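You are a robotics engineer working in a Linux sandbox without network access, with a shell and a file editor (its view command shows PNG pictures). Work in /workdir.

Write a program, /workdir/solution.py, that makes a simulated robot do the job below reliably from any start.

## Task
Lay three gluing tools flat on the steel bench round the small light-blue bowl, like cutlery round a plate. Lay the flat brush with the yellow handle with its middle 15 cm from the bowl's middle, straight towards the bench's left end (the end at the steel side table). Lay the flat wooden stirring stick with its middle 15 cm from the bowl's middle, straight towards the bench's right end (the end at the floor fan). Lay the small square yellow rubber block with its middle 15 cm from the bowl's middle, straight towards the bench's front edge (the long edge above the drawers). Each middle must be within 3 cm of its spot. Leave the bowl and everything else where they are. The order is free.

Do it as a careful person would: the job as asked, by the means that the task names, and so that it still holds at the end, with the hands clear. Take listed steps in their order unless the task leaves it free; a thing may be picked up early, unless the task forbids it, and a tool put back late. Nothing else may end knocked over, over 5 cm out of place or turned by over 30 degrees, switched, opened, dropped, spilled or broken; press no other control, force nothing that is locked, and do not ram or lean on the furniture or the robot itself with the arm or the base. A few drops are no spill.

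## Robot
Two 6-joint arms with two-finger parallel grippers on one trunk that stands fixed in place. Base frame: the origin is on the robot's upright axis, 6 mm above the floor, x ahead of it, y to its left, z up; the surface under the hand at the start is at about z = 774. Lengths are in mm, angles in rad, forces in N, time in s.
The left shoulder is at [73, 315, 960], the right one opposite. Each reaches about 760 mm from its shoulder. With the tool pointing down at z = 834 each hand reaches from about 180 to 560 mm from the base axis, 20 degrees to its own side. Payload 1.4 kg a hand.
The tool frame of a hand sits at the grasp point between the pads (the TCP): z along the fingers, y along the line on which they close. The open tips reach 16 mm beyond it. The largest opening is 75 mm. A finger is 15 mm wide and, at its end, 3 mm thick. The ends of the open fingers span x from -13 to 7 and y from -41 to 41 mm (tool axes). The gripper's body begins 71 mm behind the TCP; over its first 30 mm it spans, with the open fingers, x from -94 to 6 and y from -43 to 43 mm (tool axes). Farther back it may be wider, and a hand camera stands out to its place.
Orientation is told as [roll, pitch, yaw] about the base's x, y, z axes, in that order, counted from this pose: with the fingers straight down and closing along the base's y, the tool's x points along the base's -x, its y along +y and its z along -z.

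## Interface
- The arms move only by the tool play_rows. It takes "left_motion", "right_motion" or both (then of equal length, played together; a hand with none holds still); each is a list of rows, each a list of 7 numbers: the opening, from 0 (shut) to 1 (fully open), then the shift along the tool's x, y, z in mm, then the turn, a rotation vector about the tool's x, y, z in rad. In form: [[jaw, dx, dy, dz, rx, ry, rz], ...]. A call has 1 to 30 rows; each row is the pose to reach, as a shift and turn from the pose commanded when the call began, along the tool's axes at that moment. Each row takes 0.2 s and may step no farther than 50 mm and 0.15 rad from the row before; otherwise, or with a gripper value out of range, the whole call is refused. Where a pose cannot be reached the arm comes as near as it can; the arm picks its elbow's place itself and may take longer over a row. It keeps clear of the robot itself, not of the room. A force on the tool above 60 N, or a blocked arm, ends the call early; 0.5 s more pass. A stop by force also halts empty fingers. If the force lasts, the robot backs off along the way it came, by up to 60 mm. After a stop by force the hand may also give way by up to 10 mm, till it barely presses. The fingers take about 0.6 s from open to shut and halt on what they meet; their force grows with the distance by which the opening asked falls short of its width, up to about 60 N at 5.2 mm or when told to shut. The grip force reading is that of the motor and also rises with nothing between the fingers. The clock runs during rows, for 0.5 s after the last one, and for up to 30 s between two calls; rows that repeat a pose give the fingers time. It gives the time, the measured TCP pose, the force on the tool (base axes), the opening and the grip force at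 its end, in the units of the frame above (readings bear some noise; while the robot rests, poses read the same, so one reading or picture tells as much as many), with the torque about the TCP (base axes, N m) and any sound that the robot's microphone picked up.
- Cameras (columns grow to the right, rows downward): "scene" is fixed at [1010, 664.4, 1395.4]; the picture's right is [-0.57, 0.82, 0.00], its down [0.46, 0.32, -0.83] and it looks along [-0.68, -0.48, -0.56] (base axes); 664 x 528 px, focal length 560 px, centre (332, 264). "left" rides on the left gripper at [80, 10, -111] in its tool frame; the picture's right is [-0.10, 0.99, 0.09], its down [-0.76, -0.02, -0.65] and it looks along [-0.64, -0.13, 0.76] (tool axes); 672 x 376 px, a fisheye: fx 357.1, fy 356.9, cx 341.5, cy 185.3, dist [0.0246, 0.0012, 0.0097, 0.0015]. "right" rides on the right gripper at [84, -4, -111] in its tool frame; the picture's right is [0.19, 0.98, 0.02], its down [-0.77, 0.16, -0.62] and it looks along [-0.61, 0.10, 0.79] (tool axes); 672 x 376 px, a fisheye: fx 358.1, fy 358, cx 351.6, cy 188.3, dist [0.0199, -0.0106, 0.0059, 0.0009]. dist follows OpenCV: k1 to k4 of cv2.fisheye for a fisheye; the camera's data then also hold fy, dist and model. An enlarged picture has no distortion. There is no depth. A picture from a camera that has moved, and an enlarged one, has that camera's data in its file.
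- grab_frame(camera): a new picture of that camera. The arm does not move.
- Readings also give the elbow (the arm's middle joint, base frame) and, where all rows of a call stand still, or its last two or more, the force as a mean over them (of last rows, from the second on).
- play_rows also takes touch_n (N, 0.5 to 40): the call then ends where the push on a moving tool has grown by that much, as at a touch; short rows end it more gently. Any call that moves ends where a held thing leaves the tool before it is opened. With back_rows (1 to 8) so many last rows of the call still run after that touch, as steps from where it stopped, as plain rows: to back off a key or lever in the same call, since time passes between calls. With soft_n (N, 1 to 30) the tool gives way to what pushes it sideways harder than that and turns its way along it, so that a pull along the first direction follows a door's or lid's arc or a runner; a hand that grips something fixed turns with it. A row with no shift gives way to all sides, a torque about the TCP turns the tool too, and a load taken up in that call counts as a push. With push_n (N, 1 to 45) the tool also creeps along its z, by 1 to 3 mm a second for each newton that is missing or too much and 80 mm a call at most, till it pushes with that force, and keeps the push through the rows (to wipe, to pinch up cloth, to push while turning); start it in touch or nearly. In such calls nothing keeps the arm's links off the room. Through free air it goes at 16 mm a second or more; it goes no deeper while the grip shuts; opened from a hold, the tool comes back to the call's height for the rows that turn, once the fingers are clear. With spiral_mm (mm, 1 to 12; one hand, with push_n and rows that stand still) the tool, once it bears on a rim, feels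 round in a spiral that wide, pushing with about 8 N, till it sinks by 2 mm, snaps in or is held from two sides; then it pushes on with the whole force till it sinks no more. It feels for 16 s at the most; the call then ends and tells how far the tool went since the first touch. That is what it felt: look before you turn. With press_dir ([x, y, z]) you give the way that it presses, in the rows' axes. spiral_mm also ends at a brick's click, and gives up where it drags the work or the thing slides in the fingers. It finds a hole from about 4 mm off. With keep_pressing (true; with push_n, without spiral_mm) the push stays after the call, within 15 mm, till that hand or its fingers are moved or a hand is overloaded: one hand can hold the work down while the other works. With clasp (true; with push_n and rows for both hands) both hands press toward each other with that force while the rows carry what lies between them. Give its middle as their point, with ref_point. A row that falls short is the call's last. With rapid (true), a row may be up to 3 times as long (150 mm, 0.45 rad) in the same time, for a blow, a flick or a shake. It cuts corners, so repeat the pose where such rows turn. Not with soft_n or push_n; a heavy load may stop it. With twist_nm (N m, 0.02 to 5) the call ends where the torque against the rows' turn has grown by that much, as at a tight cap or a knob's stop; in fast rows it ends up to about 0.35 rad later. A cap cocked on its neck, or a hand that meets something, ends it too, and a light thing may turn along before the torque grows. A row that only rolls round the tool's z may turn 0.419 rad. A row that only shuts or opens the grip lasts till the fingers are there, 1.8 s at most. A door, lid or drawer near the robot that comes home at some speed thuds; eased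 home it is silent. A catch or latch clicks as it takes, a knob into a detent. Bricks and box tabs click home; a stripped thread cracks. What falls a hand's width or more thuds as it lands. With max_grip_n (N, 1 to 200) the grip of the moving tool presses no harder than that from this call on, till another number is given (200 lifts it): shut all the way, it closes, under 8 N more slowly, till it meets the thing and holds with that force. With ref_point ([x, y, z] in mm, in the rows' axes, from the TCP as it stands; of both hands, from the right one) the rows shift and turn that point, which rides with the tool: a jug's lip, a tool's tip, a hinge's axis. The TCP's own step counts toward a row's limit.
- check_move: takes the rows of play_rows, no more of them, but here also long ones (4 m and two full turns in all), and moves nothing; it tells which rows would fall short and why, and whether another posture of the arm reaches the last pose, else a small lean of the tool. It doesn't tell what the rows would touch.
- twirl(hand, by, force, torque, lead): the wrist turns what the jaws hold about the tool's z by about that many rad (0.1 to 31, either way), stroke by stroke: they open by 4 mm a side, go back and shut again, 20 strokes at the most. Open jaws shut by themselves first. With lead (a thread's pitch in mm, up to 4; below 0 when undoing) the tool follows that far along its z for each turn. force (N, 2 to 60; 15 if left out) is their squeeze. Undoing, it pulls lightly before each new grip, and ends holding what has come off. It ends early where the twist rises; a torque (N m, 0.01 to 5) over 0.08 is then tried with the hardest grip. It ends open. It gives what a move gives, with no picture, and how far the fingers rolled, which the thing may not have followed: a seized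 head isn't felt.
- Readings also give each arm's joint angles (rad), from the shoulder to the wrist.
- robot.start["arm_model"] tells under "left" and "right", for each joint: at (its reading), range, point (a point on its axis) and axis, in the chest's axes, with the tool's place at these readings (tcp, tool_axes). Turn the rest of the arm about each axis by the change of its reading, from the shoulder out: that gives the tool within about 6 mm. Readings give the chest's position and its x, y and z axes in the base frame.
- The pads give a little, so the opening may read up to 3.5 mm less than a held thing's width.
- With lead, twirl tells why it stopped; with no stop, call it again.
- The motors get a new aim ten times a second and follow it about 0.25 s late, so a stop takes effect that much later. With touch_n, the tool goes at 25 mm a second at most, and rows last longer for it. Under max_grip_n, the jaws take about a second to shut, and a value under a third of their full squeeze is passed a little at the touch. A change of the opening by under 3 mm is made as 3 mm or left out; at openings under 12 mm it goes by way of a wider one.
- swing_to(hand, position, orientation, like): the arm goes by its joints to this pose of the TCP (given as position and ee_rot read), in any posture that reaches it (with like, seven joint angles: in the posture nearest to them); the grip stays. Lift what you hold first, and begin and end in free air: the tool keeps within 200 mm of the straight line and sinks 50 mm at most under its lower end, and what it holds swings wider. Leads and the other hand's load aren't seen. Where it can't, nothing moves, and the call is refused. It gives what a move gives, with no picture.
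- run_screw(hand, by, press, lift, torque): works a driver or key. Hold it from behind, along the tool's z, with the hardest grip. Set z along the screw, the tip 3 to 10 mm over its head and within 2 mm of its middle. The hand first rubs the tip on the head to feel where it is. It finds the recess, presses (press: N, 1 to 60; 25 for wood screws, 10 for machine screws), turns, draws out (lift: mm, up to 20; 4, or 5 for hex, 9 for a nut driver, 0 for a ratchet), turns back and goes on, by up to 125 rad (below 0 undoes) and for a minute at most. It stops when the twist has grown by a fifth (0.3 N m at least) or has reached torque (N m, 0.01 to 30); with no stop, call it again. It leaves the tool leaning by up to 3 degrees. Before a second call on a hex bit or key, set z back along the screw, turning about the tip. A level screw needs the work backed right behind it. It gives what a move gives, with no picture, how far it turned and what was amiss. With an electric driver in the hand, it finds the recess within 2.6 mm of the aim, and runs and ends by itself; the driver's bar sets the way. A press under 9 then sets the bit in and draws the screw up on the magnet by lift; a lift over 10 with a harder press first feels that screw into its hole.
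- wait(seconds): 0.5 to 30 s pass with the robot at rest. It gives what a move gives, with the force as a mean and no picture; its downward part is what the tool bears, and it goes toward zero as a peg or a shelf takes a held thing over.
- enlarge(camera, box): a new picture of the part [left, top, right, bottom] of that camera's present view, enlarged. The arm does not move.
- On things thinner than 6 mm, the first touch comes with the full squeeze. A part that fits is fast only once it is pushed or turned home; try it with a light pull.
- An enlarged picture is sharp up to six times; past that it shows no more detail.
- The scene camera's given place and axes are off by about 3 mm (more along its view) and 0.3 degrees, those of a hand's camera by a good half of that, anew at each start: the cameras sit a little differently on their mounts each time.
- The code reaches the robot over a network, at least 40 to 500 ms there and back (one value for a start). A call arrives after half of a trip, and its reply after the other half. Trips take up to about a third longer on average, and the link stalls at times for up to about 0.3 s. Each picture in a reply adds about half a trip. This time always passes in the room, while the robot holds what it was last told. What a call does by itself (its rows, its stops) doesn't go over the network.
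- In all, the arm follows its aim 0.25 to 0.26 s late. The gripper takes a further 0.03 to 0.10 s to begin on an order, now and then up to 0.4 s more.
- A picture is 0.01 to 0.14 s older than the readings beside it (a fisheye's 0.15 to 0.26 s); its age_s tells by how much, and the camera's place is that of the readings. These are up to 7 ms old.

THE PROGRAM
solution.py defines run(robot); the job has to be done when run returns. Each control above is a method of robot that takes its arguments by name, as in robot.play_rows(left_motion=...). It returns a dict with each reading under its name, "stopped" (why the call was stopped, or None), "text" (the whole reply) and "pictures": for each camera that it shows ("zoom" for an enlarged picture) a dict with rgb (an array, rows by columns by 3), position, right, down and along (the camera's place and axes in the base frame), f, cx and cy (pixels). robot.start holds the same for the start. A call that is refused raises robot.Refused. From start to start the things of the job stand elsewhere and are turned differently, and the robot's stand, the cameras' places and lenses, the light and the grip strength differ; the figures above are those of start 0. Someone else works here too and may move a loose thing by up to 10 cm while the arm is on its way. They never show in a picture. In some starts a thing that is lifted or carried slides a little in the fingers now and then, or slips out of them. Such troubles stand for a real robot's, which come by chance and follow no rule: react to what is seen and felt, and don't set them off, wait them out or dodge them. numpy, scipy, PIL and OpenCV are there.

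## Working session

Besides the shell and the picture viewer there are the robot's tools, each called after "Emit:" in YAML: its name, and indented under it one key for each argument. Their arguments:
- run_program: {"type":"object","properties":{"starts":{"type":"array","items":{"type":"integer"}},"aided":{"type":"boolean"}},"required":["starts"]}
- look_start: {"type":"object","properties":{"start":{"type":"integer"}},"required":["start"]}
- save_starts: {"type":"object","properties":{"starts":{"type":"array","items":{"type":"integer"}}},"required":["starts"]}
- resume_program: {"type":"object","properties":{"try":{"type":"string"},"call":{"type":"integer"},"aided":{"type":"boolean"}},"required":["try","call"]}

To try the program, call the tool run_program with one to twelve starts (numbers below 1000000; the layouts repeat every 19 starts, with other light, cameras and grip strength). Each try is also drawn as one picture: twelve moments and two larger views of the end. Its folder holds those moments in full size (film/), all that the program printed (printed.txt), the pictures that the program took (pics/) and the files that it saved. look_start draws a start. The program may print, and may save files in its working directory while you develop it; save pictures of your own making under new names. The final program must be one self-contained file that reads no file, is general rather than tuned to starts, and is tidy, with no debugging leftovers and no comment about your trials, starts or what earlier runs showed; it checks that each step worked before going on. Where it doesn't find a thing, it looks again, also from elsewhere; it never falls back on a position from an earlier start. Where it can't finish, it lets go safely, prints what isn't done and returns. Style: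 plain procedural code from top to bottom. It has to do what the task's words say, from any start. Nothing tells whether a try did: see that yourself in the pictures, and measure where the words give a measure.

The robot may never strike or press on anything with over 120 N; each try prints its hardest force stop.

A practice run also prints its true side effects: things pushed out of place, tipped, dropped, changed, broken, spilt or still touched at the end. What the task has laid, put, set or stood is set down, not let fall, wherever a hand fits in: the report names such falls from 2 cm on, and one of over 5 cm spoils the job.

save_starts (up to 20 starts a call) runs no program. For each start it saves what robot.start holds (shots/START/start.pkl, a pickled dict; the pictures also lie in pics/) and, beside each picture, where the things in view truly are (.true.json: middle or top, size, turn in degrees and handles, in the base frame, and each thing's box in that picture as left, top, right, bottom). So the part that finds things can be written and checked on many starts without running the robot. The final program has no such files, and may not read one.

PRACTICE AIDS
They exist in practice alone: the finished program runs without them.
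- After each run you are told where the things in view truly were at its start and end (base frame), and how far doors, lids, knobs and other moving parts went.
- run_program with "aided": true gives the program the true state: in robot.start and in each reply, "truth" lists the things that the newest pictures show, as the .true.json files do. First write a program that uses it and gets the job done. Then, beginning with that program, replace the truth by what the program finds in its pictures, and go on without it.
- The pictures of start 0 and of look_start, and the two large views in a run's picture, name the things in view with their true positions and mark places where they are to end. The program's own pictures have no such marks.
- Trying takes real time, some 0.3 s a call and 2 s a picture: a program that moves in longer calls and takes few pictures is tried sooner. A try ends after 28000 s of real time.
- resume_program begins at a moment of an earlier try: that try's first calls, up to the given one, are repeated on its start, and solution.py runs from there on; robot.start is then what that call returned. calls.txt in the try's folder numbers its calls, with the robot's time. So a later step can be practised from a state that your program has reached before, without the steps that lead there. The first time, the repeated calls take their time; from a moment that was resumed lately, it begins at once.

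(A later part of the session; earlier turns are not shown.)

View /tmp/m.png

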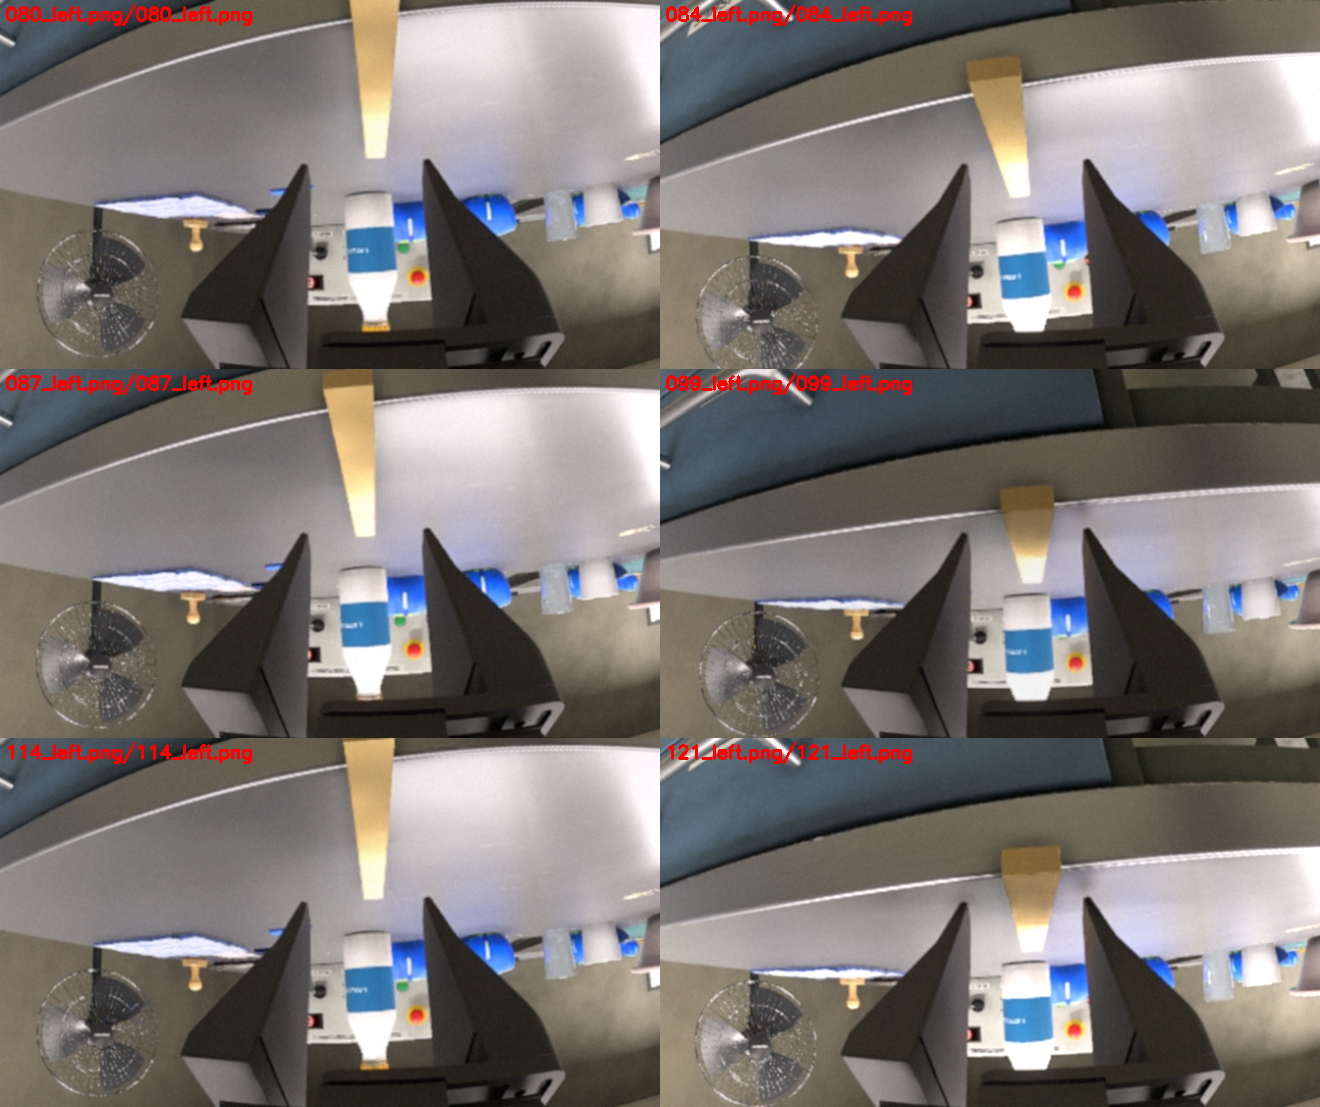

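View /tmp/m2.png

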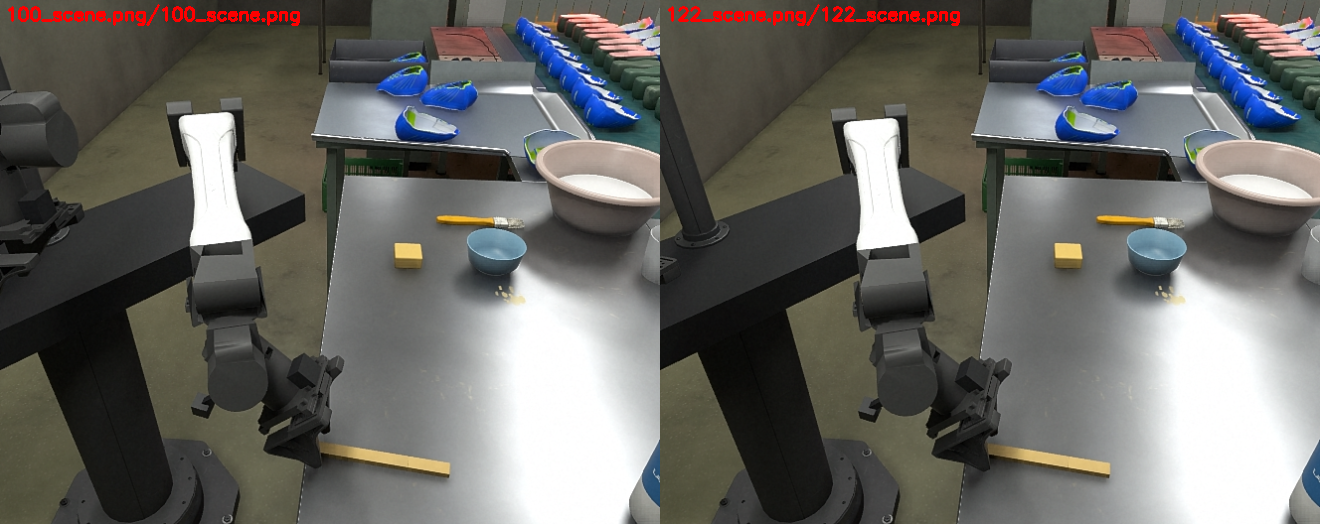

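```bash
cd /workdir && md5sum solution.py && wc -l solution.py && python -c "import ast,sys; ast.parse(open('solution.py').read()); print('parses')" && grep -nE "open\(|imwrite|imread|truth|pickle" solution.py || echo "no file/truth use"
```

```text
417b362ce838b64c5a44110a6455cfaf  solution.py
1037 solution.py
parses
no file/truth use
```

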